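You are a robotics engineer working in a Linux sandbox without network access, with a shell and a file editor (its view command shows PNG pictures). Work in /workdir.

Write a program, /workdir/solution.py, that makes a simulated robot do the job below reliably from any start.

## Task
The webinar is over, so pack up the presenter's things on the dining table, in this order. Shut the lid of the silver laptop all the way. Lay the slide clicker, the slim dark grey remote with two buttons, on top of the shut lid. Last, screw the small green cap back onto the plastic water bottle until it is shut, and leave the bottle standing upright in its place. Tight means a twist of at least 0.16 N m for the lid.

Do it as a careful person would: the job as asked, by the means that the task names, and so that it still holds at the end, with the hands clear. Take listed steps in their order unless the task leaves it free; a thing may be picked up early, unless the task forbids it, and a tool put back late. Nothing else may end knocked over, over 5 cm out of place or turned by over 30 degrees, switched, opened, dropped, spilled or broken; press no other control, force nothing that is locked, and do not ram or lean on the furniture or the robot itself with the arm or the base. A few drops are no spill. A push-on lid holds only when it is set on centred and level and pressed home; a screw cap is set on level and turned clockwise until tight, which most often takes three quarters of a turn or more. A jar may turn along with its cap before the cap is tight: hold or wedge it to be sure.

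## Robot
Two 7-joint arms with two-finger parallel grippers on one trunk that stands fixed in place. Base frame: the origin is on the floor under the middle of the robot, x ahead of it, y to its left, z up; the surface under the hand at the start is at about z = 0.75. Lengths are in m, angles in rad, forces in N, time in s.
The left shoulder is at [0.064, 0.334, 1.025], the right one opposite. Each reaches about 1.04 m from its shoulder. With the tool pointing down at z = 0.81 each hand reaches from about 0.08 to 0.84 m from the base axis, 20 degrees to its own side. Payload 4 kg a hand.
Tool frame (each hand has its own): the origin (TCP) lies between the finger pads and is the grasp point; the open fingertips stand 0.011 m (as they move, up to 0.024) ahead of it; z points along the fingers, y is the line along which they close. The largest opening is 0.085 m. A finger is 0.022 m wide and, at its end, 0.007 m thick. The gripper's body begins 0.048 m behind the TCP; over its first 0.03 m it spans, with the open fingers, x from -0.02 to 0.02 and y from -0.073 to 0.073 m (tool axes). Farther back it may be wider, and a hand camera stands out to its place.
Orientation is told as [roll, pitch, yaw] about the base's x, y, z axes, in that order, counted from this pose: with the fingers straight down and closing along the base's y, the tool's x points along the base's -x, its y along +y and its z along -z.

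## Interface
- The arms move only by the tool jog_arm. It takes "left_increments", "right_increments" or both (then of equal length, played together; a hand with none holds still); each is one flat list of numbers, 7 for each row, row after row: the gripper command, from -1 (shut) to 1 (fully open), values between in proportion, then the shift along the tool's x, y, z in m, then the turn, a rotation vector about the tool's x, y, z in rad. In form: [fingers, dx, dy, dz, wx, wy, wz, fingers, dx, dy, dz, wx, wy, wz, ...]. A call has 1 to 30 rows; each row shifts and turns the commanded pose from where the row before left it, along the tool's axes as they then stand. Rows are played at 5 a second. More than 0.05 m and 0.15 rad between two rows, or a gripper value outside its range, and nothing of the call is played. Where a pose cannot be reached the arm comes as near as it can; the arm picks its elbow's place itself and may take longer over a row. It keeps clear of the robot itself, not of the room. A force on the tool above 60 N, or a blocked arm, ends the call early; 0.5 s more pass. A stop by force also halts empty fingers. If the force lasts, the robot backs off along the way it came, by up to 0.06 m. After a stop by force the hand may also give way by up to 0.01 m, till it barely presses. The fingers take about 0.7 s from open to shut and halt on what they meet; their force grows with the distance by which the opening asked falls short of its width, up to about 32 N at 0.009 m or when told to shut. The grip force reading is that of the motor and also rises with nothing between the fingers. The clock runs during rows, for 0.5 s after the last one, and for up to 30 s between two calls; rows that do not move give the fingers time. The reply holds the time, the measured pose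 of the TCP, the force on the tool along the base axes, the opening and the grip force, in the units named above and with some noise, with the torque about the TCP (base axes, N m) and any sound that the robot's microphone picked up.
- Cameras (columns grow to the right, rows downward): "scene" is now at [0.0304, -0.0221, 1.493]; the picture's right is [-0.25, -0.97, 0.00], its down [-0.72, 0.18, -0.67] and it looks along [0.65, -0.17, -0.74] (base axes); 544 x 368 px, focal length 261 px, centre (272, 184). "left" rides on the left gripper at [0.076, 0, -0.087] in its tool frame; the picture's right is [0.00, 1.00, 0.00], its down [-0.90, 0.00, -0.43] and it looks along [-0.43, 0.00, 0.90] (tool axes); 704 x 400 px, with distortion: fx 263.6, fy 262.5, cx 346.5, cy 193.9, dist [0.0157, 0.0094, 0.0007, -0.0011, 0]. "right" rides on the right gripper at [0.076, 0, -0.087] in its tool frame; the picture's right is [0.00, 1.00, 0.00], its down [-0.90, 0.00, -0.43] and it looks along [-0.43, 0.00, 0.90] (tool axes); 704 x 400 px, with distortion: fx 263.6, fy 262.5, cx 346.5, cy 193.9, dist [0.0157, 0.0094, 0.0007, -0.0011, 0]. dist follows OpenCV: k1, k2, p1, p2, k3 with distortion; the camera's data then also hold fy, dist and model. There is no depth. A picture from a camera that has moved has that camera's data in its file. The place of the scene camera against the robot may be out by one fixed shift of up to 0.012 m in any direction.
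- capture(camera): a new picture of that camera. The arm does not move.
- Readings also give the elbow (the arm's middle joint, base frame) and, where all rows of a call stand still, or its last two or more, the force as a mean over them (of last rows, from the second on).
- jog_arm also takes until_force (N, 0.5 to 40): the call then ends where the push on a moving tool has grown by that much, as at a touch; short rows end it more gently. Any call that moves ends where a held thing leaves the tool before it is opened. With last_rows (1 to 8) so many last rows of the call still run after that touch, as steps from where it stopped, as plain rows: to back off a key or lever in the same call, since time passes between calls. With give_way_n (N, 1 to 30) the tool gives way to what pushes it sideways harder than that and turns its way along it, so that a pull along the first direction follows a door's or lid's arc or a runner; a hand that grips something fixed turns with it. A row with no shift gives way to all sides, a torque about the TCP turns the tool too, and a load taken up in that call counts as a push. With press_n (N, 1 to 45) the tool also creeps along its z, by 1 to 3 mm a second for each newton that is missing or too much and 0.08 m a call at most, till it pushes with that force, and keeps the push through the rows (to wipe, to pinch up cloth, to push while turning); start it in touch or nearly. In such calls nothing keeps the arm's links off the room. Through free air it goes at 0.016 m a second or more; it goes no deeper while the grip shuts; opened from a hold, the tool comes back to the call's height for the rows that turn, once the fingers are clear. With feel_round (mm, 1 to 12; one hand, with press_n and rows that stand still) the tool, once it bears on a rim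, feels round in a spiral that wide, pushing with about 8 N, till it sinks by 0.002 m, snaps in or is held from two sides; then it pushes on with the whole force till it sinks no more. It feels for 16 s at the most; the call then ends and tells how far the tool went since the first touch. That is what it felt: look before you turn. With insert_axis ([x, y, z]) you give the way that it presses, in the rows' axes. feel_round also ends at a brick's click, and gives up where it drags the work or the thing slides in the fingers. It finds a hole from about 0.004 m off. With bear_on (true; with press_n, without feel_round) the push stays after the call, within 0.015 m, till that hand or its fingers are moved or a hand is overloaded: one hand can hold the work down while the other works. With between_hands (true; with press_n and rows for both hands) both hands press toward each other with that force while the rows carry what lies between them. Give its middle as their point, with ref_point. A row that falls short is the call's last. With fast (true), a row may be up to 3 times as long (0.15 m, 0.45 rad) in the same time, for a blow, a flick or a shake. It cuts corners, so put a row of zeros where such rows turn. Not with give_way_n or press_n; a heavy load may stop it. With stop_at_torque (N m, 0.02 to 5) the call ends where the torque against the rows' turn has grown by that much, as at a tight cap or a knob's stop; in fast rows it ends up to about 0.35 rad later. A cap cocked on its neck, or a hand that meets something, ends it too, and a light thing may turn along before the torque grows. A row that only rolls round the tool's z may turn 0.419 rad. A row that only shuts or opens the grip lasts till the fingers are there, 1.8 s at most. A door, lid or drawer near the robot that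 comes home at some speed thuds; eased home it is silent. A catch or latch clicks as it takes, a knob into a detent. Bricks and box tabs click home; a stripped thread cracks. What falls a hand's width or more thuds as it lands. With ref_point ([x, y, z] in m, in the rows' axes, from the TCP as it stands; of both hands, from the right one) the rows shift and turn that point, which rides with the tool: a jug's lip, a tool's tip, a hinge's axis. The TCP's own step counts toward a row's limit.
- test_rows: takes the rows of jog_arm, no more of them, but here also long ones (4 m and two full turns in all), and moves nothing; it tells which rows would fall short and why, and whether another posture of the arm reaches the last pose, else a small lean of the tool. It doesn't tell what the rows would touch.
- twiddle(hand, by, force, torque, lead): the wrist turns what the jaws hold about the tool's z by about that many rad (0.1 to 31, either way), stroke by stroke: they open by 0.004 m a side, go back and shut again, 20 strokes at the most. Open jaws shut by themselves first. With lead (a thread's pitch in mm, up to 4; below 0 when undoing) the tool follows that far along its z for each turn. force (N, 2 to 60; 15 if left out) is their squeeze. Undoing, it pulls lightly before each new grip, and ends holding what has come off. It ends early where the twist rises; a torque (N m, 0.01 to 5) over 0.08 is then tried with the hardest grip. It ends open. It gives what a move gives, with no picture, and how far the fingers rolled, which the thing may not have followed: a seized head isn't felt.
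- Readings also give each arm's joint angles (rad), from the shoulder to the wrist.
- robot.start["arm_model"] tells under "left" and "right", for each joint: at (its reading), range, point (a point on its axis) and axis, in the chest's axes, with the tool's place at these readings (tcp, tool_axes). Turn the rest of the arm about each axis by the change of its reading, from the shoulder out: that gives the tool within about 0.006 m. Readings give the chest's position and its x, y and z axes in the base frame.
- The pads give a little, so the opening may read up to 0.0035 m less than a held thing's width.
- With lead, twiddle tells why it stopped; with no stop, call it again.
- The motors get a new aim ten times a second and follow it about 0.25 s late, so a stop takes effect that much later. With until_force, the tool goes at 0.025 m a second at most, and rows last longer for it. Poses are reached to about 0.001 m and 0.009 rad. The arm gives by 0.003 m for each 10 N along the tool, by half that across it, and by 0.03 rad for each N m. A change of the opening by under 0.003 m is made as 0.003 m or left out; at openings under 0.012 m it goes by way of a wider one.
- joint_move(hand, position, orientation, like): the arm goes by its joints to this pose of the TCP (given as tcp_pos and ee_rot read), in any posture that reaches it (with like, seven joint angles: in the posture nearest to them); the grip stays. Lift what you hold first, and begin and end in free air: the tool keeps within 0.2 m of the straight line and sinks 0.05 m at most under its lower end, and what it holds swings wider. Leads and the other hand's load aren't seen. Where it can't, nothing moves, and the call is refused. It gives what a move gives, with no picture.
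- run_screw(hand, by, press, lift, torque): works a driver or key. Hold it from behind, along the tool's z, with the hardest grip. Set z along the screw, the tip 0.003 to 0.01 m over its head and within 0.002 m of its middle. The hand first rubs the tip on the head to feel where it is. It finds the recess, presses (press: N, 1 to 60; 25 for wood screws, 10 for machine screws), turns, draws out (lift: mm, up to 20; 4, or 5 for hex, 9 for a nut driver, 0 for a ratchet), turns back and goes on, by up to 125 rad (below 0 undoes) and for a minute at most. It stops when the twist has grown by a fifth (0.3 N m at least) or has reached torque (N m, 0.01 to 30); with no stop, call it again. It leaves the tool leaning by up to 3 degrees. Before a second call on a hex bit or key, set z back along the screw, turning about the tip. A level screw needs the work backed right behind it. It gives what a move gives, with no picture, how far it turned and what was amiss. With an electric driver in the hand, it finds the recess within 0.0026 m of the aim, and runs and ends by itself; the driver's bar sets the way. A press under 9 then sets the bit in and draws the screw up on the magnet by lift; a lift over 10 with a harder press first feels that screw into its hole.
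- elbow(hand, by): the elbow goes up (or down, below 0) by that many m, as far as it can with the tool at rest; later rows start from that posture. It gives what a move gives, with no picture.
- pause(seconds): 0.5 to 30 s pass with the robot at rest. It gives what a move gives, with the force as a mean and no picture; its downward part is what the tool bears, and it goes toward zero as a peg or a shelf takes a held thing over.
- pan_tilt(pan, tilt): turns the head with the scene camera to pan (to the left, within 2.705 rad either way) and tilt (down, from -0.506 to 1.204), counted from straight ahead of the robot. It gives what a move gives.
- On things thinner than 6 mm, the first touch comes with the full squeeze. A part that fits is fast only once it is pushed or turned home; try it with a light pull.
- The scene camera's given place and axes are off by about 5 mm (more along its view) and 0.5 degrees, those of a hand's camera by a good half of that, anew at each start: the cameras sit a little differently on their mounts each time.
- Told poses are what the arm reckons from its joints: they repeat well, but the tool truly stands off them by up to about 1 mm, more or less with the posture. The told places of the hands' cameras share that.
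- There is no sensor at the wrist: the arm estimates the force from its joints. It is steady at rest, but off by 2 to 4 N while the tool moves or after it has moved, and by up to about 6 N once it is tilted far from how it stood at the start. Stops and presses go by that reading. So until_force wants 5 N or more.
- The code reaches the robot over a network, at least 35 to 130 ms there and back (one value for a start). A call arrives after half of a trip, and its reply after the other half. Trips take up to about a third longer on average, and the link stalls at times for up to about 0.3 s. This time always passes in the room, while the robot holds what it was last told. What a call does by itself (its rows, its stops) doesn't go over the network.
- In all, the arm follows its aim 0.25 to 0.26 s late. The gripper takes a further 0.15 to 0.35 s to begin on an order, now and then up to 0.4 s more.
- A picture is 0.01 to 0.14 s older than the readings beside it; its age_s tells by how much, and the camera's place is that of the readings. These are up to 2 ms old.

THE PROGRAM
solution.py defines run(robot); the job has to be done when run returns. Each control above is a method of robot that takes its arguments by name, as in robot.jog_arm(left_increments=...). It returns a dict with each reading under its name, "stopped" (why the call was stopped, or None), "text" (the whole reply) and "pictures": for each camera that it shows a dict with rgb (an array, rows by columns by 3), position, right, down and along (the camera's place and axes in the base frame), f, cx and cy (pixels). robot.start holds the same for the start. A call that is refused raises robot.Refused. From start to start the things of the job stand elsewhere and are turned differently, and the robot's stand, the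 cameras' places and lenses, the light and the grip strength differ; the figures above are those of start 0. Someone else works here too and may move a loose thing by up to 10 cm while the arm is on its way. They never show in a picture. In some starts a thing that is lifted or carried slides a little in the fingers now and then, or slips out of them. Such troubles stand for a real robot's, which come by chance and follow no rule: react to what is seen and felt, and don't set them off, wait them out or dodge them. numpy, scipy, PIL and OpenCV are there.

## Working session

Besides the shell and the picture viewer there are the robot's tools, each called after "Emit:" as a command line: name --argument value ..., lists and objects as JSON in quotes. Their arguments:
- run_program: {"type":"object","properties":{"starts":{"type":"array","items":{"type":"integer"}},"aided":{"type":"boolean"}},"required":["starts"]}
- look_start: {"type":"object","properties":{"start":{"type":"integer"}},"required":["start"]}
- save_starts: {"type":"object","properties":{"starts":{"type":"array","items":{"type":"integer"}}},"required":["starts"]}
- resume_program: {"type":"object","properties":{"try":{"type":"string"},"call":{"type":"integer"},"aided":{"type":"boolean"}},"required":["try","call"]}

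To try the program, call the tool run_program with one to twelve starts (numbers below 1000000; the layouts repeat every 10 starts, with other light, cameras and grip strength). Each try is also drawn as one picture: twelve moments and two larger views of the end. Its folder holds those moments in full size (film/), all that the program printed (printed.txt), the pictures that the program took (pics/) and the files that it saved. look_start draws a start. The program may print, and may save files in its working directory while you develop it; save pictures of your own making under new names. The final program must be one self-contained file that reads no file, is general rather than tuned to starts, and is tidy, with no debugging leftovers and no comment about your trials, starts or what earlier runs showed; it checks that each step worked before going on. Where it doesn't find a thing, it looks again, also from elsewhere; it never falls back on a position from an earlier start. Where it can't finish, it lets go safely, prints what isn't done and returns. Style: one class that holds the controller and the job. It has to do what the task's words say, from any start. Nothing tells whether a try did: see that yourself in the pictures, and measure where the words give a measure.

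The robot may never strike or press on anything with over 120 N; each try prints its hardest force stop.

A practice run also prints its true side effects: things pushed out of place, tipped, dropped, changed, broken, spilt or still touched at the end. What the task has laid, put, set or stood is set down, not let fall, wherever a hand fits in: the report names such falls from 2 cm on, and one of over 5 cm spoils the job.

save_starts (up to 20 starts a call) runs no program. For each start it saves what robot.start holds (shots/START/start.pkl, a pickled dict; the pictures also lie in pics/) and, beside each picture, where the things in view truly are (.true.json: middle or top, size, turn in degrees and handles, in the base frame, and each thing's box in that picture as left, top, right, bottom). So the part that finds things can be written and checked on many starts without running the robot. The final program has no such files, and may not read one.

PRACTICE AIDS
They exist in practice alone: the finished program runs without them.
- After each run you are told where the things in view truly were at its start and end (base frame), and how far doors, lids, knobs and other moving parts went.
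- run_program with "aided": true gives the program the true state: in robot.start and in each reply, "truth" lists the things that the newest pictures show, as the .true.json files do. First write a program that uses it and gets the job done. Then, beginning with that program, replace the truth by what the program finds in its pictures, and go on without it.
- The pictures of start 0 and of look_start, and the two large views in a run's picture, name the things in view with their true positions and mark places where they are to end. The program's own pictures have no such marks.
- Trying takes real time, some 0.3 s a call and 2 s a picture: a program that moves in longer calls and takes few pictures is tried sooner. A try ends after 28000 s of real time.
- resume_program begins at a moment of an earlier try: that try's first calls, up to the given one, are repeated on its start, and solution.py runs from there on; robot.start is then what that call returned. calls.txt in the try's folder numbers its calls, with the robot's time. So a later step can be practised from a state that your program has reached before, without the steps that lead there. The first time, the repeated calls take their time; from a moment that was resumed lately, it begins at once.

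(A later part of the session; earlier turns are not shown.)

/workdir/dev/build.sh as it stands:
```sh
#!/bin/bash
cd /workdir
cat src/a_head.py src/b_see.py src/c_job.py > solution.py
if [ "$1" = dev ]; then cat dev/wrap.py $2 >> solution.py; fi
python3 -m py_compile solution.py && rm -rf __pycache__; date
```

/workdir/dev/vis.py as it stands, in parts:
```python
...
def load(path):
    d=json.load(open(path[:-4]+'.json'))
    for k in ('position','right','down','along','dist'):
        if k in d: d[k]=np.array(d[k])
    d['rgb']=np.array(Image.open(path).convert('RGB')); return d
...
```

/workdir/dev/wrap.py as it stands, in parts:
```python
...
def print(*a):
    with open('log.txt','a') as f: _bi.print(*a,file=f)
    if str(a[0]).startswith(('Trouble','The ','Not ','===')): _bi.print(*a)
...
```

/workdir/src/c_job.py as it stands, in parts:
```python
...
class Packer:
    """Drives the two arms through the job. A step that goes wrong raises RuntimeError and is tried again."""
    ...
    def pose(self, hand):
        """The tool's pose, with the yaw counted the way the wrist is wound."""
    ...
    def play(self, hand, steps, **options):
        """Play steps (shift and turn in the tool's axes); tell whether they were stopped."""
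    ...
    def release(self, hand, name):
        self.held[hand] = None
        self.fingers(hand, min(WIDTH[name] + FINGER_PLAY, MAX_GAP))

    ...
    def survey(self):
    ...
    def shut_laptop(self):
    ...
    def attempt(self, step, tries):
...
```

```bash
cd /workdir && cat > dev/x_tight.py <<'E'
def _main(log):
    P=Packer(log)
    P.asked_gap['right']=0.0; P.held['right']='cap'
    def show():
        log.capture(camera='right'); t=log.truth
        print('===',P.now['right_tcp_pos'],P.now['right_ee_rot'][2],P.now['right_wrist_torque'][2],P.now['right_finger_gap'],t['lid']['centre'],t['lid']['yaw'],t['water bottle']['yaw'])
    show()
    for k in range(3):
        P.play('right',[(0,0,0,0,0,0.03)]); show()
E
dev/build.sh dev dev/x_tight.py
```

```text
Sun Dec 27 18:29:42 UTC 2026
```

Emit:
resume_program --try "032_start544" --call 133 --aided true

```text
start 544: the program ran to its end; ended at 253 s after 7 calls; force stops 0; side effects: water bottle is still touched; water bottle/cap is still touched; picture: runs/034_start544/film.png
truly, at the start (base frame, m): laptop lid middle [0.645, 0.071, 0.872], turned to 101.5 degrees (shut 0.0, open 105.0); slide clicker middle [0.531, -0.075, 0.759], turned 46.0 degrees; laptop middle [0.717, 0.199, 0.759], turned 151.0 degrees; water bottle middle [0.668, -0.239, 0.856], turned 54.0 degrees; lid middle [0.45, -0.1, 0.756], turned 0.0 degrees; left mouse button middle [0.395, 0.209, 0.771], slid to -0.0 (shut 0.0, open 0.001); right mouse button middle [0.369, 0.226, 0.771], slid to -0.0 (shut 0.0, open 0.001); clicker back button middle [0.535, -0.071, 0.768], slid to -0.0 (shut 0.0, open 0.002); computer mouse middle [0.396, 0.239, 0.768], turned 146.0 degrees; clicker next button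 middle [0.552, -0.053, 0.768], slid to -0.0 (shut 0.0, open 0.002)
truly, at the end (base frame, m): laptop lid middle [0.715, 0.193, 0.77], turned to -0.0 degrees (shut 0.0, open 105.0); slide clicker middle [0.716, 0.195, 0.782], turned 61.0 degrees; laptop middle [0.718, 0.199, 0.758], turned 151.0 degrees; water bottle middle [0.668, -0.239, 0.857], turned 54.0 degrees; lid middle [0.667, -0.239, 0.96], turned 65.0 degrees; round placemat middle [0.916, -0.134, 0.751], turned 0.0 degrees; glass vase middle [0.947, -0.11, 0.806], turned 0.0 degrees; calla lily bunch middle [0.935, -0.111, 0.911], turned 0.0 degrees; microphone head middle [0.81, -0.54, 0.892], turned to 0.0 degrees (shut 0.0, open 60.0); desk microphone middle [0.81, -0.54, 0.813], turned 0.0 degrees; grave key middle [0.796, 0.072, 0.764], slid to -0.0 (shut 0.0, open 0.002); microphone mute button middle [0.776, -0.56, 0.767], slid to -0.0 (shut 0.0, open 0.002); 1 key middle [0.779, 0.081, 0.764], slid to -0.0 (shut 0.0, open 0.002); 2 key middle [0.762, 0.09, 0.764], slid to -0.0 (shut 0.0, open 0.002); 3 key middle [0.745, 0.1, 0.764], slid to -0.0 (shut 0.0, open 0.002); 4 key middle [0.728, 0.109, 0.764], slid to -0.0 (shut 0.0, open 0.002)
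truly, parts that move: laptop lid turns from 0 (shut) to 105 (open) degrees: 101.5 at the start, -0 to 101.5 on the way, -0 at the end; left mouse button slides from 0 (shut) to 1 (open) mm: -0 at the start, -0 to -0 on the way, -0 at the end; right mouse button slides from 0 (shut) to 1 (open) mm: -0 at the start, -0 to -0 on the way, -0 at the end; clicker back button slides from 0 (shut) to 2 (open) mm: -0 at the start, -0 to -0 on the way, -0 at the end; clicker next button slides from 0 (shut) to 2 (open) mm: -0 at the start, -0 to -0 on the way, -0 at the end; quieter key slides from 0 (shut) to 2 (open) mm: -0 at the start, -0 to -0 on the way, -0 at the end; louder key slides from 0 (shut) to 2 (open) mm: -0 at the start, -0 to -0 on the way, -0 at the end; power key slides from 0 (shut) to 2 (open) mm: -0 at the start, -0 to -0 on the way, -0 at the end
=== [0.6672, -0.2396, 0.9782] 1.267 0.47 0.0313 [0.667, -0.239, 0.96] 70.0 54.0
=== [0.6672, -0.2395, 0.9781] 1.238 0.31 0.0313 [0.667, -0.239, 0.96] 68.0 54.0
=== [0.6664, -0.2391, 0.9782] 1.204 0.08 0.0313 [0.667, -0.239, 0.96] 67.0 54.0
=== [0.6666, -0.2391, 0.9782] 1.176 0.25 0.0313 [0.667, -0.239, 0.96] 65.0 54.0
```

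```bash
cd /workdir; cat > dev/x_tight.py <<'E'
def _main(log):
    P=Packer(log)
    P.asked_gap['right']=0.0; P.held['right']='cap'
    def show():
        first=P.now['right_wrist_torque']; P.now=log.pause(seconds=0.5)
        print('===',P.now['right_tcp_pos'][2],P.now['right_ee_rot'][2],'T',first[2],P.now['right_wrist_torque'][2],'left',P.now['left_wrist_torque'][2],P.now['right_joint angles'][6],'F',P.now['right_contact_force'])
    show()
    for k in range(14):
        P.play('right',[(0,0,0,0,0,0.03)]); show()
        if P.now['right_wrist_torque'][2]>0.95: break
    log.capture(camera='right'); t=log.truth; print('===',t['lid']['centre'],t['lid']['yaw'],t['water bottle']['yaw'])
E
dev/build.sh dev dev/x_tight.py
```

```text
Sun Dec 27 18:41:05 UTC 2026
```

Emit:
resume_program --try "032_start544" --call 133 --aided true

```text
start 544: the program ran to its end; ended at 278 s after 30 calls; force stops 0; side effects: water bottle is still touched; water bottle/cap is still touched; picture: runs/035_start544/film.png
truly, at the start (base frame, m): laptop lid middle [0.645, 0.071, 0.872], turned to 101.5 degrees (shut 0.0, open 105.0); slide clicker middle [0.531, -0.075, 0.759], turned 46.0 degrees; laptop middle [0.717, 0.199, 0.759], turned 151.0 degrees; water bottle middle [0.668, -0.239, 0.856], turned 54.0 degrees; lid middle [0.45, -0.1, 0.756], turned 0.0 degrees; left mouse button middle [0.395, 0.209, 0.771], slid to -0.0 (shut 0.0, open 0.001); right mouse button middle [0.369, 0.226, 0.771], slid to -0.0 (shut 0.0, open 0.001); clicker back button middle [0.535, -0.071, 0.768], slid to -0.0 (shut 0.0, open 0.002); computer mouse middle [0.396, 0.239, 0.768], turned 146.0 degrees; clicker next button middle [0.552, -0.053, 0.768], slid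 to -0.0 (shut 0.0, open 0.002)
truly, at the end (base frame, m): laptop lid middle [0.715, 0.193, 0.77], turned to -0.0 degrees (shut 0.0, open 105.0); slide clicker middle [0.716, 0.195, 0.782], turned 61.0 degrees; laptop middle [0.718, 0.199, 0.758], turned 151.0 degrees; water bottle middle [0.667, -0.239, 0.857], turned 53.0 degrees; lid middle [0.667, -0.24, 0.96], turned 58.0 degrees; round placemat middle [0.916, -0.134, 0.751], turned 0.0 degrees; glass vase middle [0.947, -0.11, 0.806], turned 0.0 degrees; calla lily bunch middle [0.935, -0.111, 0.911], turned 0.0 degrees; microphone head middle [0.81, -0.54, 0.892], turned to 0.0 degrees (shut 0.0, open 60.0); desk microphone middle [0.81, -0.54, 0.813], turned 0.0 degrees; microphone mute button middle [0.776, -0.56, 0.767], slid to -0.0 (shut 0.0, open 0.002); USB stick middle [0.64, -0.6, 0.754], turned 20.0 degrees
truly, parts that move: laptop lid turns from 0 (shut) to 105 (open) degrees: 101.5 at the start, -0 to 101.5 on the way, -0 at the end; left mouse button slides from 0 (shut) to 1 (open) mm: -0 at the start, -0 to -0 on the way, -0 at the end; right mouse button slides from 0 (shut) to 1 (open) mm: -0 at the start, -0 to -0 on the way, -0 at the end; clicker back button slides from 0 (shut) to 2 (open) mm: -0 at the start, -0 to -0 on the way, -0 at the end; clicker next button slides from 0 (shut) to 2 (open) mm: -0 at the start, -0 to -0 on the way, -0 at the end; microphone head turns from 0 (shut) to 60 (open) degrees: 0 at the start, 0 to 0 on the way, 0 at the end; microphone mute button slides from 0 (shut) to 2 (open) mm: -0 at the start, -0 to -0 on the way, -0 at the end
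=== 0.9782 1.265 T 0.47 0.23 left -0.22 -1.618 F [-0.5, 0.2, 1.9]
=== 0.9781 1.237 T 0.08 0.21 left -0.33 -1.642 F [-0.8, 1.1, 0.8]
=== 0.9781 1.202 T 0.16 0.09 left -0.27 -1.679 F [-0.8, 1.1, 1.7]
=== 0.9782 1.18 T 0.14 0.04 left -0.28 -1.696 F [-0.4, 1.6, 2.6]
=== 0.9781 1.144 T 0.21 0.14 left -0.32 -1.73 F [0.2, 0.6, 1.2]
=== 0.9781 1.115 T 0.17 0.07 left -0.36 -1.763 F [-0.6, 0.0, 1.1]
=== 0.9781 1.08 T 0.32 0.18 left -0.32 -1.796 F [1.7, -1.6, 1.8]
=== 0.9779 1.054 T 0.26 0.24 left -0.38 -1.824 F [0.0, -1.0, 1.8]
=== 0.9781 1.025 T 0.31 0.27 left -0.38 -1.854 F [-1.0, -0.5, 0.6]
=== 0.978 1.002 T 0.55 0.53 left -0.71 -1.873 F [-0.2, -1.6, 0.7]
=== 0.9782 0.967 T 0.65 0.6 left -0.9 -1.904 F [-0.1, -2.0, 1.0]
=== 0.9783 0.934 T 0.81 0.78 left -0.92 -1.934 F [-1.1, -0.4, 1.2]
=== 0.9783 0.902 T 0.65 0.64 left -0.84 -1.967 F [0.4, -0.8, 1.1]
=== 0.9784 0.878 T 0.56 0.52 left -0.8 -1.993 F [0.8, 0.4, 0.8]
=== 0.9785 0.845 T 0.49 0.45 left -0.79 -2.026 F [2.1, -0.4, -0.3]
=== [0.667, -0.24, 0.96] 58.0 53.0
```

```bash
cd /workdir; cat > dev/x_curve.py <<'E'
def _screw(self):
    log=self.robot
    def rd(tag,t):
        a=self.now['right_wrist_torque'][2]; self.now=log.pause(seconds=0.5); n=self.now
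        print('CURVE',tag,round(t,3),a,n['right_wrist_torque'][2],-n['left_wrist_torque'][2],n['right_tcp_pos'][2],n['left_gripper_force'],n['left_finger_gap'],self.asked_gap['left'],*n['left_contact_force'])
    y0=self.pose('right')[3]; T=lambda: y0-self.pose('right')[3]
    rd('seat',0)
    for k in range(4):
        self.play('right',[(0,0,0,0,0,0.15)]*7,press_n=6.0); rd('run',T())
    for k in range(20):
        self.play('right',[(0,0,0,0,0,0.05)]); rd('fine',T())
        if T()>4.6:
            log.capture(camera='right'); print('YAW',log.truth['lid']['yaw'],log.truth['water bottle']['yaw'])
        if T()>5.05: break
    self.release('right','cap'); rd('free',T())
    self.cap_tight=True
Packer.screw_cap=_screw
def _main(log):
    P=Packer(log); P.survey(); P.shut_laptop(); P.attempt(P.lay_clicker,6); P.attempt(P.close_bottle,6)
E
dev/build.sh dev dev/x_curve.py
```

```text
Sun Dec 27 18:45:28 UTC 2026
```

Emit:
run_program --starts '[33,35,37,31,30,26]' --aided true

```text
start 33: the program ran to its end; ended at 222 s after 134 calls; force stops 0; side effects: none; picture: runs/036_start33/film.png
truly, at the start (base frame, m): laptop lid middle [0.645, 0.021, 0.872], turned to 101.5 degrees (shut 0.0, open 105.0); slide clicker middle [0.545, -0.113, 0.759], turned -72.0 degrees; laptop middle [0.717, 0.149, 0.759], turned 151.0 degrees; water bottle middle [0.658, -0.116, 0.856], turned 135.0 degrees; lid middle [0.45, -0.15, 0.756], turned 0.0 degrees; clicker next button middle [0.554, -0.141, 0.768], slid to -0.0 (shut 0.0, open 0.002); clicker back button middle [0.547, -0.119, 0.768], slid to -0.0 (shut 0.0, open 0.002); mouse wheel middle [0.382, 0.168, 0.772], turned to 0.0 degrees (shut 0.0, open 360.0); right mouse button middle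 [0.369, 0.176, 0.771], slid to -0.0 (shut 0.0, open 0.001); left mouse button middle [0.395, 0.159, 0.771], slid to -0.0 (shut 0.0, open 0.001); computer mouse middle [0.396, 0.189, 0.768], turned 146.0 degrees
truly, at the end (base frame, m): laptop lid middle [0.715, 0.143, 0.77], turned to -0.0 degrees (shut 0.0, open 105.0); slide clicker middle [0.708, 0.135, 0.782], turned -119.0 degrees; laptop middle [0.718, 0.149, 0.758], turned 151.0 degrees; water bottle middle [0.656, -0.116, 0.856], turned 128.0 degrees; lid middle [0.656, -0.116, 0.96], turned -120.0 degrees; calla lily bunch middle [0.935, -0.161, 0.911], turned 0.0 degrees; clicker next button middle [0.693, 0.109, 0.791], slid to -0.0 (shut 0.0, open 0.002); clicker back button middle [0.705, 0.13, 0.791], slid to -0.0 (shut 0.0, open 0.002); glass vase middle [0.947, -0.16, 0.806], turned 0.0 degrees; round placemat middle [0.916, -0.184, 0.751], turned 0.0 degrees; mouse pad middle [0.424, 0.202, 0.762], turned 0.0 degrees; computer mouse middle [0.396, 0.189, 0.768], turned 146.0 degrees; right mouse button middle [0.369, 0.176, 0.771], slid to -0.0 (shut 0.0, open 0.001); mouse wheel middle [0.382, 0.168, 0.772], turned to 0.0 degrees (shut 0.0, open 360.0); left mouse button middle [0.395, 0.159, 0.771], slid to -0.0 (shut 0.0, open 0.001)
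truly, parts that move: laptop lid turns from 0 (shut) to 105 (open) degrees: 101.5 at the start, -0 to 101.5 on the way, -0 at the end; clicker next button slides from 0 (shut) to 2 (open) mm: -0 at the start, -0 to -0 on the way, -0 at the end; clicker back button slides from 0 (shut) to 2 (open) mm: -0 at the start, -0 to -0 on the way, -0 at the end; mouse wheel turns from 0 (shut) to 360 (open) degrees: 0 at the start, 0 to 0 on the way, 0 at the end; right mouse button slides from 0 (shut) to 1 (open) mm: -0 at the start, -0 to -0 on the way, -0 at the end; left mouse button slides from 0 (shut) to 1 (open) mm: -0 at the start, -0 to -0 on the way, -0 at the end; quieter key slides from 0 (shut) to 2 (open) mm: -0 at the start, -0 to -0 on the way, -0 at the end; f10 key slides from 0 (shut) to 2 (open) mm: -0 at the start, -0 to -0 on the way, -0 at the end

start 35: the program ran to its end; ended at 246 s after 143 calls; force stops 0; side effects: none; picture: runs/036_start35/film.png
truly, at the start (base frame, m): laptop lid middle [0.645, 0.071, 0.872], turned to 101.5 degrees (shut 0.0, open 105.0); slide clicker middle [0.464, -0.229, 0.759], turned -19.0 degrees; laptop middle [0.717, 0.199, 0.759], turned 151.0 degrees; water bottle middle [0.665, -0.183, 0.856], turned 46.0 degrees; clicker back button middle [0.47, -0.231, 0.768], slid to -0.0 (shut 0.0, open 0.002); clicker next button middle [0.492, -0.239, 0.768], slid to -0.0 (shut 0.0, open 0.002); lid middle [0.45, -0.1, 0.756], turned 0.0 degrees; mouse wheel middle [0.382, 0.218, 0.772], turned to 0.0 degrees (shut 0.0, open 360.0); right mouse button middle [0.369, 0.226, 0.771], slid to -0.0 (shut 0.0, open 0.001); left mouse button middle [0.395, 0.209, 0.771], slid to -0.0 (shut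 0.0, open 0.001); computer mouse middle [0.396, 0.239, 0.768], turned 146.0 degrees
truly, at the end (base frame, m): laptop lid middle [0.715, 0.193, 0.77], turned to -0.0 degrees (shut 0.0, open 105.0); slide clicker middle [0.714, 0.181, 0.782], turned 61.0 degrees; laptop middle [0.718, 0.199, 0.758], turned 151.0 degrees; water bottle middle [0.662, -0.182, 0.856], turned 34.0 degrees; lid middle [0.662, -0.182, 0.96], turned -121.0 degrees; calla lily bunch middle [0.935, -0.111, 0.911], turned 0.0 degrees; glass vase middle [0.947, -0.11, 0.806], turned 0.0 degrees; round placemat middle [0.916, -0.134, 0.751], turned 0.0 degrees; computer mouse middle [0.396, 0.239, 0.768], turned 146.0 degrees; right mouse button middle [0.369, 0.226, 0.771], slid to -0.0 (shut 0.0, open 0.001); mouse pad middle [0.424, 0.252, 0.762], turned 0.0 degrees; mouse wheel middle [0.382, 0.218, 0.772], turned to 0.0 degrees (shut 0.0, open 360.0); left mouse button middle [0.395, 0.209, 0.771], slid to -0.0 (shut 0.0, open 0.001); microphone head middle [0.81, -0.54, 0.892], turned to 0.0 degrees (shut 0.0, open 60.0); clicker back button middle [0.717, 0.186, 0.791], slid to -0.0 (shut 0.0, open 0.002)
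truly, parts that move: laptop lid turns from 0 (shut) to 105 (open) degrees: 101.5 at the start, -0 to 101.5 on the way, -0 at the end; clicker back button slides from 0 (shut) to 2 (open) mm: -0 at the start, -0 to -0 on the way, -0 at the end; clicker next button slides from 0 (shut) to 2 (open) mm: -0 at the start, -0 to -0 on the way, -0 at the end; mouse wheel turns from 0 (shut) to 360 (open) degrees: 0 at the start, 0 to 0 on the way, 0 at the end; right mouse button slides from 0 (shut) to 1 (open) mm: -0 at the start, -0 to -0 on the way, -0 at the end; left mouse button slides from 0 (shut) to 1 (open) mm: -0 at the start, -0 to -0 on the way, -0 at the end; power key slides from 0 (shut) to 2 (open) mm: -0 at the start, -0 to -0 on the way, -0 at the end; backslash key slides from 0 (shut) to 2 (open) mm: -0 at the start, -0 to -0 on the way, -0 at the end

start 37: the program ran to its end; ended at 211 s after 133 calls; force stops 0; side effects: none; picture: runs/036_start37/film.png
truly, at the start (base frame, m): laptop lid middle [0.645, 0.071, 0.872], turned to 101.5 degrees (shut 0.0, open 105.0); slide clicker middle [0.403, -0.171, 0.759], turned -153.0 degrees; laptop middle [0.717, 0.199, 0.759], turned 151.0 degrees; water bottle middle [0.494, -0.364, 0.856], turned -93.0 degrees; clicker back button middle [0.398, -0.174, 0.768], slid to -0.0 (shut 0.0, open 0.002); clicker next button middle [0.376, -0.184, 0.768], slid to -0.0 (shut 0.0, open 0.002); lid middle [0.45, -0.1, 0.756], turned 0.0 degrees; mouse wheel middle [0.382, 0.218, 0.772], turned to 0.0 degrees (shut 0.0, open 360.0); right mouse button middle [0.369, 0.226, 0.771], slid to -0.0 (shut 0.0, open 0.001); left mouse button middle [0.395, 0.209, 0.771], slid to -0.0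 (shut 0.0, open 0.001); computer mouse middle [0.396, 0.239, 0.768], turned 146.0 degrees
truly, at the end (base frame, m): laptop lid middle [0.715, 0.193, 0.77], turned to -0.0 degrees (shut 0.0, open 105.0); slide clicker middle [0.714, 0.192, 0.782], turned -119.0 degrees; laptop middle [0.718, 0.199, 0.758], turned 151.0 degrees; water bottle middle [0.493, -0.365, 0.856], turned -104.0 degrees; lid middle [0.493, -0.365, 0.96], turned -139.0 degrees; microphone head middle [0.81, -0.54, 0.892], turned to 0.0 degrees (shut 0.0, open 60.0); USB stick middle [0.64, -0.6, 0.754], turned 20.0 degrees; computer mouse middle [0.396, 0.239, 0.768], turned 146.0 degrees; mouse pad middle [0.424, 0.252, 0.762], turned 0.0 degrees; right mouse button middle [0.369, 0.226, 0.771], slid to -0.0 (shut 0.0, open 0.001); mouse wheel middle [0.382, 0.218, 0.772], turned to 0.0 degrees (shut 0.0, open 360.0); left mouse button middle [0.395, 0.209, 0.771], slid to -0.0 (shut 0.0, open 0.001); microphone mute button middle [0.776, -0.56, 0.767], slid to -0.0 (shut 0.0, open 0.002)
truly, parts that move: laptop lid turns from 0 (shut) to 105 (open) degrees: 101.5 at the start, -0 to 101.5 on the way, -0 at the end; clicker back button slides from 0 (shut) to 2 (open) mm: -0 at the start, -0 to -0 on the way, -0 at the end; clicker next button slides from 0 (shut) to 2 (open) mm: -0 at the start, -0 to -0 on the way, -0 at the end; mouse wheel turns from 0 (shut) to 360 (open) degrees: 0 at the start, 0 to 0 on the way, 0 at the end; right mouse button slides from 0 (shut) to 1 (open) mm: -0 at the start, -0 to -0 on the way, -0 at the end; left mouse button slides from 0 (shut) to 1 (open) mm: -0 at the start, -0 to -0 on the way, -0 at the end; power key slides from 0 (shut) to 2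 (open) mm: -0 at the start, -0 to -0 on the way, -0 at the end; backslash key slides from 0 (shut) to 2 (open) mm: -0 at the start, -0 to -0 on the way, -0 at the end

start 31: the program ran to its end; ended at 208 s after 133 calls; force stops 0; side effects: none; picture: runs/036_start31/film.png
truly, at the start (base frame, m): laptop lid middle [0.695, 0.021, 0.872], turned to 101.5 degrees (shut 0.0, open 105.0); slide clicker middle [0.472, -0.219, 0.759], turned 168.0 degrees; laptop middle [0.767, 0.149, 0.759], turned 151.0 degrees; water bottle middle [0.625, -0.282, 0.856], turned -162.0 degrees; clicker next button middle [0.443, -0.213, 0.768], slid to -0.0 (shut 0.0, open 0.002); clicker back button middle [0.466, -0.218, 0.768], slid to -0.0 (shut 0.0, open 0.002); lid middle [0.5, -0.15, 0.756], turned 0.0 degrees; right mouse button middle [0.419, 0.176, 0.771], slid to -0.0 (shut 0.0, open 0.001); left mouse button middle [0.445, 0.159, 0.771], slid to -0.0 (shut 0.0, open 0.001); computer mouse middle [0.446, 0.189, 0.768], turned 146.0 degrees
truly, at the end (base frame, m): laptop lid middle [0.765, 0.143, 0.77], turned to -0.0 degrees (shut 0.0, open 105.0); slide clicker middle [0.742, 0.174, 0.782], turned -119.0 degrees; laptop middle [0.768, 0.149, 0.758], turned 151.0 degrees; water bottle middle [0.624, -0.282, 0.856], turned -164.0 degrees; lid middle [0.624, -0.282, 0.96], turned -129.0 degrees; calla lily bunch middle [0.985, -0.161, 0.911], turned 0.0 degrees; microphone head middle [0.86, -0.59, 0.892], turned to 0.0 degrees (shut 0.0, open 60.0); right mouse button middle [0.419, 0.176, 0.771], slid to -0.0 (shut 0.0, open 0.001); computer mouse middle [0.446, 0.189, 0.768], turned 146.0 degrees; mouse pad middle [0.474,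 0.202, 0.762], turned 0.0 degrees; mouse wheel middle [0.432, 0.168, 0.772], turned to 0.0 degrees (shut 0.0, open 360.0); left mouse button middle [0.445, 0.159, 0.771], slid to -0.0 (shut 0.0, open 0.001)
truly, parts that move: laptop lid turns from 0 (shut) to 105 (open) degrees: 101.5 at the start, -0 to 101.5 on the way, -0 at the end; clicker next button slides from 0 (shut) to 2 (open) mm: -0 at the start, -0 to -0 on the way, -0 at the end; clicker back button slides from 0 (shut) to 2 (open) mm: -0 at the start, -0 to -0 on the way, -0 at the end; right mouse button slides from 0 (shut) to 1 (open) mm: -0 at the start, -0 to -0 on the way, -0 at the end; left mouse button slides from 0 (shut) to 1 (open) mm: -0 at the start, -0 to -0 on the way, -0 at the end; quieter key slides from 0 (shut) to 2 (open) mm: -0 at the start, -0 to -0 on the way, -0 at the end; louder key slides from 0 (shut) to 2 (open) mm: -0 at the start, -0 to -0 on the way, -0 at the end; f10 key slides from 0 (shut) to 2 (open) mm: -0 at the start, -0 to -0 on the way, -0 at the end

start 30: the program ran to its end; ended at 214 s after 133 calls; force stops 0; side effects: none; picture: runs/036_start30/film.png
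truly, at the start (base frame, m): laptop lid middle [0.595, -0.029, 0.872], turned to 101.5 degrees (shut 0.0, open 105.0); slide clicker middle [0.333, -0.296, 0.759], turned -71.0 degrees; laptop middle [0.667, 0.099, 0.759], turned 151.0 degrees; water bottle middle [0.626, -0.427, 0.856], turned -165.0 degrees; clicker back button middle [0.335, -0.302, 0.768], slid to -0.0 (shut 0.0, open 0.002); clicker next button middle [0.343, -0.324, 0.768], slid to -0.0 (shut 0.0, open 0.002); lid middle [0.4, -0.2, 0.756], turned 0.0 degrees; left mouse button middle [0.345, 0.109, 0.771], slid to -0.0 (shut 0.0, open 0.001); mouse wheel middle [0.332, 0.118, 0.772], turned to 0.0 degrees (shut 0.0, open 360.0); right mouse button middle [0.319, 0.126, 0.771], slid to -0.0 (shut 0.0, open 0.001); computer mouse middle [0.346, 0.139, 0.768], turned 146.0 degrees; mouse pad middle [0.374, 0.152, 0.762], turned 0.0 degrees
truly, at the end (base frame, m): laptop lid middle [0.665, 0.093, 0.77], turned to -0.0 degrees (shut 0.0, open 105.0); slide clicker middle [0.667, 0.092, 0.782], turned 61.0 degrees; laptop middle [0.668, 0.099, 0.758], turned 151.0 degrees; water bottle middle [0.628, -0.426, 0.856], turned -164.0 degrees; lid middle [0.628, -0.426, 0.96], turned -139.0 degrees; microphone head middle [0.76, -0.64, 0.892], turned to 0.0 degrees (shut 0.0, open 60.0); calla lily bunch middle [0.885, -0.211, 0.911], turned 0.0 degrees; microphone mute button middle [0.726, -0.66, 0.767], slid to -0.0 (shut 0.0, open 0.002); desk microphone middle [0.76, -0.64, 0.813], turned 0.0 degrees; USB stick middle [0.59, -0.7, 0.754], turned 20.0 degrees; round placemat middle [0.866, -0.234, 0.751], turned 0.0 degrees; glass vase middle [0.897, -0.21, 0.806], turned 0.0 degrees;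 mouse pad middle [0.374, 0.152, 0.762], turned 0.0 degrees; computer mouse middle [0.346, 0.139, 0.768], turned 146.0 degrees
truly, parts that move: laptop lid turns from 0 (shut) to 105 (open) degrees: 101.5 at the start, -0 to 101.5 on the way, -0 at the end; clicker back button slides from 0 (shut) to 2 (open) mm: -0 at the start, -0 to -0 on the way, -0 at the end; clicker next button slides from 0 (shut) to 2 (open) mm: -0 at the start, -0 to -0 on the way, -0 at the end; left mouse button slides from 0 (shut) to 1 (open) mm: -0 at the start, -0 to -0 on the way, -0 at the end; mouse wheel turns from 0 (shut) to 360 (open) degrees: 0 at the start, 0 to 0 on the way, 0 at the end; right mouse button slides from 0 (shut) to 1 (open) mm: -0 at the start, -0 to -0 on the way, -0 at the end; f10 key slides from 0 (shut) to 2 (open) mm: -0 at the start, -0 to -0 on the way, -0 at the end; quieter key slides from 0 (shut) to 2 (open) mm: -0 at the start, -0 to -0 on the way, -0 at the end

start 26: the program ran to its end; ended at 3202 s after 1017 calls; force stops 0; side effects: slide clicker was let fall 2 cm into its place; picture: runs/036_start26/film.png
truly, at the start (base frame, m): laptop lid middle [0.645, 0.071, 0.872], turned to 101.5 degrees (shut 0.0, open 105.0); slide clicker middle [0.463, -0.203, 0.759], turned 15.0 degrees; laptop middle [0.717, 0.199, 0.759], turned 151.0 degrees; water bottle middle [0.621, -0.199, 0.856], turned -89.0 degrees; clicker back button middle [0.469, -0.201, 0.768], slid to -0.0 (shut 0.0, open 0.002); clicker next button middle [0.492, -0.195, 0.768], slid to -0.0 (shut 0.0, open 0.002); lid middle [0.45, -0.1, 0.756], turned 0.0 degrees; mouse wheel middle [0.382, 0.218, 0.772], turned to 0.0 degrees (shut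 0.0, open 360.0); left mouse button middle [0.395, 0.209, 0.771], slid to -0.0 (shut 0.0, open 0.001); right mouse button middle [0.369, 0.226, 0.771], slid to -0.0 (shut 0.0, open 0.001)
truly, at the end (base frame, m): laptop lid middle [0.715, 0.193, 0.77], turned to -0.0 degrees (shut 0.0, open 105.0); slide clicker middle [0.541, -0.262, 0.767], turned 7.0 degrees; laptop middle [0.718, 0.199, 0.758], turned 151.0 degrees; water bottle middle [0.622, -0.199, 0.856], turned -88.0 degrees; lid middle [0.622, -0.199, 0.96], turned -29.0 degrees; clicker next button middle [0.57, -0.249, 0.767], slid to -0.0 (shut 0.0, open 0.002); clicker back button middle [0.546, -0.252, 0.767], slid to -0.0 (shut 0.0, open 0.002); calla lily bunch middle [0.935, -0.111, 0.911], turned 0.0 degrees; computer mouse middle [0.396, 0.239, 0.768], turned 146.0 degrees; mouse pad middle [0.424, 0.252, 0.762], turned 0.0 degrees; right mouse button middle [0.369, 0.226, 0.771], slid to -0.0 (shut 0.0, open 0.001); mouse wheel middle [0.382, 0.218, 0.772], turned to 0.0 degrees (shut 0.0, open 360.0); left mouse button middle [0.395, 0.209, 0.771], slid to -0.0 (shut 0.0, open 0.001); glass vase middle [0.947, -0.11, 0.806], turned 0.0 degrees; microphone head middle [0.81, -0.54, 0.892], turned to 0.0 degrees (shut 0.0, open 60.0); round placemat middle [0.916, -0.134, 0.751], turned 0.0 degrees
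truly, parts that move: laptop lid turns from 0 (shut) to 105 (open) degrees: 101.5 at the start, -0 to 101.5 on the way, -0 at the end; clicker back button slides from 0 (shut) to 2 (open) mm: -0 at the start, -0 to -0 on the way, -0 at the end; clicker next button slides from 0 (shut) to 2 (open) mm: -0 at the start, -0 to -0 on the way, -0 at the end; mouse wheel turns from 0 (shut) to 360 (open) degrees: 0 at the start, 0 to 0 on the way, 0 at the end; left mouse button slides from 0 (shut) to 1 (open) mm: -0 at the start, -0 to -0 on the way, -0 at the end; right mouse button slides from 0 (shut) to 1 (open) mm: -0 at the start, -0 to -0 on the way, -0 at the end; f10 key slides from 0 (shut) to 2 (open) mm: -0 at the start, -0 to -0 on the way, -0 at the end; quieter key slides from 0 (shut) to 2 (open) mm: -0 at the start, -0 to -0 on the way, -0 at the end
Trouble: the clicker slipped out of the fingers.
Trouble: the fingers found no way round the clicker.
Trouble: the fingers found no way round the clicker.
Trouble: the fingers found no way round the clicker.
Trouble: the fingers found no way round the clicker.
Trouble: the fingers found no way round the clicker.
Trouble: the cap has slid in the fingers.
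```

```bash
cd /workdir; python3 - <<'E'
import glob,numpy as np
for f in sorted(glob.glob('/workdir/runs/036_*/log.txt')):
    R=[l.split()[1:] for l in open(f) if l.startswith('CURVE')]
    Y=[l.split()[1:] for l in open(f) if l.startswith('YAW')]
    print(f.split('/')[-2],'leftgrip',R[0][6:9],R[-2][6:8],'cap-bottle',[int((float(a)-float(b))%360) for a,b in Y],'b',[int(float(b)) for a,b in Y])
    print(' t',' '.join('%5.2f'%float(r[1]) for r in R))
    print(' R',' '.join('%5.2f'%float(r[3]) for r in R))
    print(' L',' '.join('%5.2f'%float(r[4]) for r in R))
E
```

```text
036_start26 leftgrip ['20.1', '0.0612', '0.056'] ['20.6', '0.0612'] cap-bottle [64, 61, 59, 59, 59, 59, 59, 59, 59, 59] b [-89, -89, -89, -89, -89, -89, -89, -89, -89, -89]
 t  0.00  1.04  2.10  3.15  4.20  4.25  4.29  4.34  4.40  4.44  4.49  4.54  4.59  4.64  4.69  4.73  4.78  4.83  4.88  4.93  4.98  5.04  5.09  5.10
 R -0.05 -0.07 -0.01 -0.07 -0.06 -0.10 -0.15 -0.01  0.14  0.12  0.09  0.03  0.02  0.11  0.19  0.28  0.47  0.44  0.40  0.34  0.30  0.21  0.31 -0.10
 L -0.88 -0.90 -0.90 -0.96 -0.60 -0.52 -0.48 -0.43 -0.41 -0.46 -0.58 -0.35 -0.39 -0.28 -0.27 -0.15 -0.12 -0.12 -0.14 -0.03 -0.06 -0.09 -0.02 -0.49
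036_start30 leftgrip ['18.4', '0.0626', '0.059000000000000004'] ['17.9', '0.0626'] cap-bottle [32, 29, 26, 25, 25, 25, 25, 25, 25, 25] b [-165, -165, -165, -165, -165, -165, -165, -165, -165, -165]
 t  0.00  1.05  2.10  3.15  4.20  4.25  4.30  4.35  4.40  4.45  4.50  4.54  4.59  4.64  4.69  4.74  4.78  4.83  4.88  4.92  4.98  5.03  5.08  5.10
 R  0.03  0.00  0.16 -0.05  0.01  0.03  0.06  0.11  0.26  0.28  0.30  0.34  0.35  0.39  0.43  0.40  0.60  0.55  0.70  0.62  0.55  0.52  0.58  0.10
 L -0.65 -0.72 -0.80 -0.54 -0.63 -0.61 -0.58 -0.62 -0.48 -0.47 -0.44 -0.44 -0.41 -0.37 -0.36 -0.37 -0.26 -0.23  0.01 -0.01 -0.08 -0.33 -0.14 -0.73
036_start31 leftgrip ['15.9', '0.0633', '0.059000000000000004'] ['15.8', '0.0633'] cap-bottle [43, 41, 38, 36, 35, 35, 35, 35, 34, 35] b [-163, -163, -163, -163, -163, -163, -164, -165, -165, -165]
 t  0.00  1.04  2.10  3.14  4.19  4.24  4.29  4.34  4.39  4.43  4.49  4.54  4.59  4.63  4.69  4.73  4.79  4.83  4.87  4.92  4.97  5.03  5.07  5.07
 R  0.24  0.13 -0.11  0.04 -0.05 -0.12  0.08  0.02  0.22  0.19  0.14  0.19  0.23  0.19  0.12  0.19  0.16  0.45  0.46  0.51  0.56  0.69  0.57  0.00
 L -0.50 -0.54 -0.57 -0.45 -0.44 -0.41 -0.41 -0.29 -0.27 -0.24 -0.26 -0.30 -0.32 -0.16 -0.08 -0.15 -0.15  0.08  0.19  0.07  0.12  0.17  0.13 -0.43
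036_start33 leftgrip ['18.7', '0.0624', '0.059000000000000004'] ['16.6', '0.0612'] cap-bottle [119, 116, 113, 112, 112, 112, 112, 112, 112, 112] b [134, 134, 134, 133, 130, 128, 128, 128, 127, 127]
 t  0.00  1.05  2.10  3.15  4.19  4.25  4.29  4.34  4.40  4.44  4.49  4.54  4.59  4.64  4.68  4.74  4.78  4.84  4.88  4.93  4.98  5.03  5.07  5.07
 R -0.10 -0.04 -0.16  0.06 -0.07  0.00  0.17  0.08  0.00  0.19  0.27 -0.04 -0.02  0.25  0.19  0.04  0.20  0.11  0.28  0.37  0.40  0.39  0.46 -0.22
 L -0.09 -0.09 -0.02 -0.13 -0.10 -0.11 -0.00 -0.02  0.01 -0.06 -0.03 -0.05  0.06  0.06  0.09  0.09  0.21 -0.01  0.27  0.31  0.34  0.41  0.49  0.07
036_start35 leftgrip ['19.3', '0.0633', '0.059000000000000004'] ['19.3', '0.0612'] cap-bottle [211, 208, 206, 204, 204, 204, 204, 204, 204, 204] b [44, 44, 44, 43, 40, 37, 35, 33, 33, 33]
 t  0.00  1.05  2.10  3.14  4.20  4.25  4.29  4.34  4.39  4.44  4.49  4.54  4.59  4.64  4.69  4.73  4.79  4.84  4.89  4.93  4.97  5.03  5.07  5.07
 R  0.06  0.02 -0.03  0.02  0.02  0.07  0.08  0.07  0.08  0.16  0.08  0.13  0.17  0.08  0.20  0.17  0.27  0.22  0.14  0.39  0.64  0.71  0.68 -0.08
 L  0.02 -0.07 -0.03 -0.01 -0.10 -0.08 -0.08 -0.20 -0.09  0.20  0.21  0.12  0.28  0.11  0.27  0.06  0.25  0.22  0.29  0.41  0.72  0.72  0.68  0.11
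036_start37 leftgrip ['19.6', '0.0631', '0.059000000000000004'] ['18.5', '0.0612'] cap-bottle [329, 327, 324, 324, 325, 325, 324, 324, 324, 324] b [-94, -94, -94, -96, -100, -103, -104, -105, -105, -105]
 t  0.00  1.05  2.10  3.15  4.20  4.25  4.30  4.35  4.40  4.45  4.49  4.54  4.59  4.64  4.69  4.74  4.78  4.85  4.90  4.93  4.97  5.03  5.08  5.08
 R  0.10  0.07  0.03  0.05 -0.01  0.05  0.06  0.11  0.13  0.18  0.23  0.28  0.26  0.32  0.32  0.31  0.42  0.17  0.14  0.67  0.74  0.80  0.77  0.05
 L  0.30  0.34  0.39  0.47  0.62  0.69  0.62  0.63  0.65  0.76  0.77  0.83  0.85  0.83  0.81  0.88  1.08  0.74  0.73  1.12  1.19  1.26  1.26  0.62
```

```bash
cd /workdir
sed -n 14,75p runs/036_start26/log.txt | cut -c1-200 | grep -v "match_" | head -40; grep -m12 -A1 "pic.*look_again<pick" runs/036_start26/log.txt | grep -v "^--" | cut -c1-120 | tail -16; python3 -c "
import pickle;s=pickle.load(open('shots/0/start.pkl','rb'));print([j['range'] for j in s['arm_model']['right']['joints']] if 'joints' in s['arm_model']['right'] else str(s['arm_model']['right'])[:900])"
```

```text
#12 t=34.0 l touch_down<shut_laptop [0.6873, 0.2987, 0.7961] [-0.002, 0.002, 1.056] F [-1.5, -0.5, 1.8] Tz 0.0 g 0.0 11.3 stopped in row 12 (left hand): FORCE
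#13 t=35.3 l to_height<shut_laptop [0.6876, 0.2988, 0.8558] [-0.002, 0.002, 1.056] F [-0.2, -1.2, -0.2] Tz 0.11 g 0.0 16.2
#14 t=37.3 l shut_laptop<_main [0.5533, 0.227, 1.0806] [0.007, -0.005, 0.499] F [-0.9, -1.6, -0.1] Tz -0.04 g 0.0852 0.0
#16 pic5 left shut_laptop<_main s=[0.463, -0.203, 0.759],15.0,0 w=[0.621, -0.199, 0.856],-89.0,0 l=[0.45, -0.1, 0.756],0.0,0 [0.5534, 0.2273, 1.0798]
#17 t=42.2 r travel<go_to [0.2998, -0.5608, 1.1797] [0.0, 0.002, -1.446] F [1.2, 0.6, -0.3] Tz 0.04 g 0.0852 0.1
#18 t=45.6 l travel<pick [0.4625, -0.2004, 0.8742] [0.0, -0.007, 0.274] F [0.0, -1.0, 0.8] Tz 0.21 g 0.054 0.1
#20 pic6 left look_again<pick s=[0.463, -0.203, 0.759],15.0,0 w=[0.621, -0.199, 0.856],-89.0,0 l=[0.45, -0.1, 0.756],0.0,0 [0.4622, -0.2001, 0.8743]
#21 t=51.9 l travel<pick [0.4645, -0.207, 0.8025] [0.0, 0.003, 0.255] F [0.5, -2.2, 1.4] Tz 0.09 g 0.054 0.1
#23 pic7 left look_again<pick s=[0.535, -0.261, 0.759],24.0,0 w=[0.621, -0.199, 0.856],-89.0,0 l=[0.45, -0.1, 0.756],0.0,0 [0.4648, -0.2067, 0.803]
#24 t=58.3 l to_height<pick [0.4647, -0.2066, 0.8733] [-0.002, 0.003, 0.255] F [0.4, -1.2, -1.2] Tz -0.02 g 0.054 0.1
#25 t=59.1 l travel<pick [0.4648, -0.2068, 0.8724] [-0.002, 0.004, 0.264] F [-0.6, -1.6, -0.8] Tz -0.01 g 0.054 0.1
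#27 pic8 left look_again<pick s=[0.535, -0.261, 0.759],24.0,0 w=[0.621, -0.199, 0.856],-89.0,0 l=[0.45, -0.1, 0.756],0.0,0 [0.4648, -0.2069, 0.8726]
#28 t=64.4 l to_height<pick [0.4648, -0.2069, 0.8726] [-0.002, 0.004, 0.264] F [-0.6, -1.5, -0.8] Tz -0.01 g 0.054 0.1
#30 pic9 left pick<fetch s=[0.535, -0.261, 0.759],24.0,0 w=[0.621, -0.199, 0.856],-89.0,0 l=[0.45, -0.1, 0.756],0.0,0 [0.4648, -0.2069, 0.8725]
#31 t=78.3 l travel<go_to [0.4706, 0.2478, 1.2015] [0.005, 0.0, 0.352] F [-1.7, -0.2, 0.2] Tz -0.01 g 0.054 0.0
#33 pic10 left search<pick s=[0.535, -0.261, 0.759],24.0,0 w=[0.621, -0.199, 0.856],-89.0,0 l=[0.45, -0.1, 0.756],0.0,0 [0.4705, 0.2478, 1.2019]
#34 t=90.4 l travel<go_to [0.4194, 0.3604, 1.1498] [-0.005, -0.002, 0.888] F [-1.1, -0.7, 0.8] Tz 0.17 g 0.0852 0.0
#35 t=94.0 r travel<pick [0.5307, -0.2673, 0.8764] [-0.005, 0.499, -2.738] F [0.5, 0.2, -1.1] Tz 0.03 g 0.0544 0.0
#37 pic11 right look_again<pick s=[0.535, -0.261, 0.759],24.0,0 w=[0.621, -0.199, 0.856],-89.0,0 l=[0.45, -0.1, 0.756],0.0,0 [0.5308, -0.2674, 0.8762]
#38 t=99.7 r travel<pick [0.5315, -0.266, 0.8055] [-0.002, 0.503, -2.702] F [0.5, -0.7, 0.9] Tz 0.04 g 0.0544 0.1
#40 pic12 right look_again<pick s=[0.535, -0.261, 0.759],24.0,0 w=[0.621, -0.199, 0.856],-89.0,0 l=[0.45, -0.1, 0.756],0.0,0 [0.5312, -0.2652, 0.8055]
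#41 t=105.5 r travel<pick [0.5305, -0.266, 0.8054] [0.005, 0.494, -2.745] F [0.3, -0.7, -0.1] Tz -0.03 g 0.0544 0.0
#42 t=109.1 r touch_down<take [0.5304, -0.2654, 0.7727] [0.004, 0.494, -2.745] F [0.6, -0.1, 2.1] Tz 0.04 g 0.0544 0.5 stopped in row 15 (right hand): FORCE
#43 t=109.9 r to_height<take [0.5302, -0.2653, 0.7782] [0.005, 0.494, -2.745] F [0.7, 0.1, -0.3] Tz -0.22 g 0.0544 0.1
#44 t=111.6 r fingers<grasp [0.5303, -0.2653, 0.7783] [0.005, 0.494, -2.745] F [0.9, -0.1, -0.2] Tz -0.21 g 0.034 20.9
#45 t=113.2 r to_height<set_down [0.5302, -0.2658, 0.8256] [0.005, 0.494, -2.745] F [0.5, 0.9, -0.6] Tz -0.2 g 0.034 0.3
#46 t=114.0 r travel<set_down [0.5259, -0.2627, 0.8246] [0.005, 0.494, -2.745] F [0.8, 0.1, -0.4] Tz -0.12 g 0.0 15.3 stopped in row 1 (right hand): the held thing left the tool
Trouble: the clicker slipped out of the fingers.
#47 t=115.6 r to_height<rise [0.5253, -0.263, 0.9246] [0.005, 0.494, -2.747] F [0.5, 0.9, -1.0] Tz -0.05 g 0.0 15.3
#49 pic13 left pick<fetch s=[0.541, -0.262, 0.767],7.0,90 w=[0.621, -0.199, 0.856],-89.0,0 l=[0.45, -0.1, 0.756],0.0,0 [0.4196, 0.3598, 1.15]
#50 t=127.6 r travel<go_to [0.2997, -0.559, 1.1802] [0.007, 0.0, -1.449] F [0.4, 1.1, -0.4] Tz -0.1 g 0.0852 0.0
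#51 t=130.1 l travel<go_to [0.4693, 0.2517, 1.2004] [-0.003, -0.002, 0.358] F [-1.2, -0.6, -0.7] Tz 0.07 g 0.0852 0.1
#53 pic14 left search<pick s=[0.541, -0.262, 0.767],7.0,90 w=[0.621, -0.199, 0.856],-89.0,0 l=[0.45, -0.1, 0.756],0.0,0 [0.4693, 0.2516, 1.2004]
#54 t=141.4 l travel<go_to [0.4493, 0.049, 1.1504] [0.005, 0.003, 0.173] F [0.0, -1.7, 0.0] Tz 0.2 g 0.0852 0.0
#40 pic12 right look_again<pick s=[0.535, -0.261, 0.759],24.0,0 w=[0.621, -0.199, 0.856],-89.0,0 l=[0.45, -0.1, 0.756],0
      match_clicker [ 0.5371 -0.2623  0.3972] 0.989 1.3s
#59 pic16 left look_again<pick s=[0.541, -0.262, 0.767],7.0,90 w=[0.621, -0.199, 0.856],-89.0,0 l=[0.45, -0.1, 0.756],0.
      match_clicker [ 0.5666 -0.264   0.0036] 0.702 1.1s
#71 pic20 left look_again<pick s=[0.541, -0.262, 0.767],7.0,90 w=[0.621, -0.199, 0.856],-89.0,0 l=[0.45, -0.1, 0.756],0.
      match_clicker [ 0.5651 -0.2642  3.1451] 0.728 1.0s
#83 pic24 left look_again<pick s=[0.541, -0.262, 0.767],7.0,90 w=[0.621, -0.199, 0.856],-89.0,0 l=[0.45, -0.1, 0.756],0.
      match_clicker [ 0.5647 -0.2646  3.1426] 0.729 1.1s
#95 pic28 left look_again<pick s=[0.541, -0.262, 0.767],7.0,90 w=[0.621, -0.199, 0.856],-89.0,0 l=[0.45, -0.1, 0.756],0.
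      match_clicker [ 0.5666 -0.2643  3.1561] 0.701 1.0s
#107 pic32 left look_again<pick s=[0.541, -0.262, 0.767],7.0,90 w=[0.621, -0.199, 0.856],-89.0,0 l=[0.45, -0.1, 0.756],0
      match_clicker [ 0.5644 -0.2645  3.1384] 0.723 1.1s
#119 pic36 left look_again<pick s=[0.541, -0.262, 0.767],7.0,90 w=[0.621, -0.199, 0.856],-89.0,0 l=[0.45, -0.1, 0.756],0
      match_clicker [ 0.5657 -0.2645  3.1414] 0.716 1.0s
#131 pic40 left look_again<pick s=[0.541, -0.262, 0.767],7.0,90 w=[0.621, -0.199, 0.856],-89.0,0 l=[0.45, -0.1, 0.756],0
      match_clicker [ 0.5648 -0.2645  3.1457] 0.725 1.0s
{'at': [0.55205, -0.04259, 0.08221, 1.42209, 0.00332, 1.76191, 2.6721], 'range': [[-3.05433, 3.05433], [-2.19911, 2.19911], [-3.05433, 3.05433], [0.03491, 2.53073], [-3.05433, 3.05433], [-2.04204, 2.04204], [-3.05433, 3.05433]], 'point': [[0.06, -0.33, -0.1284], [0.0628, -0.3346, 0.0], [0.0585, -0.3447, 0.2102], [0.048, -0.3437, 0.4204], [0.2276, -0.2455, 0.46], [0.3203, -0.1983, 0.4802], [0.3202, -0.1981, 0.3127]], 'axis': [[0.0, 0.0, 1.0], [-0.5245, 0.8514, 0.0], [0.0363, 0.0223, -0.9991], [-0.4529, 0.8915, 0.0035], [-0.8756, -0.4441, -0.19], [-0.4524, 0.8918, 0.0002], [0.0001, -0.0002, 1.0]], 'slides': [False, False, False, False, False, False, False], 'tcp': [0.3202, -0.1981, 0.1707], 'tool_axes': [[-1.0, 0.0001, 0.0001], [0.0001, 1.0, 0.0002], [-0.0001, 0.0002, -1.0]]}
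```

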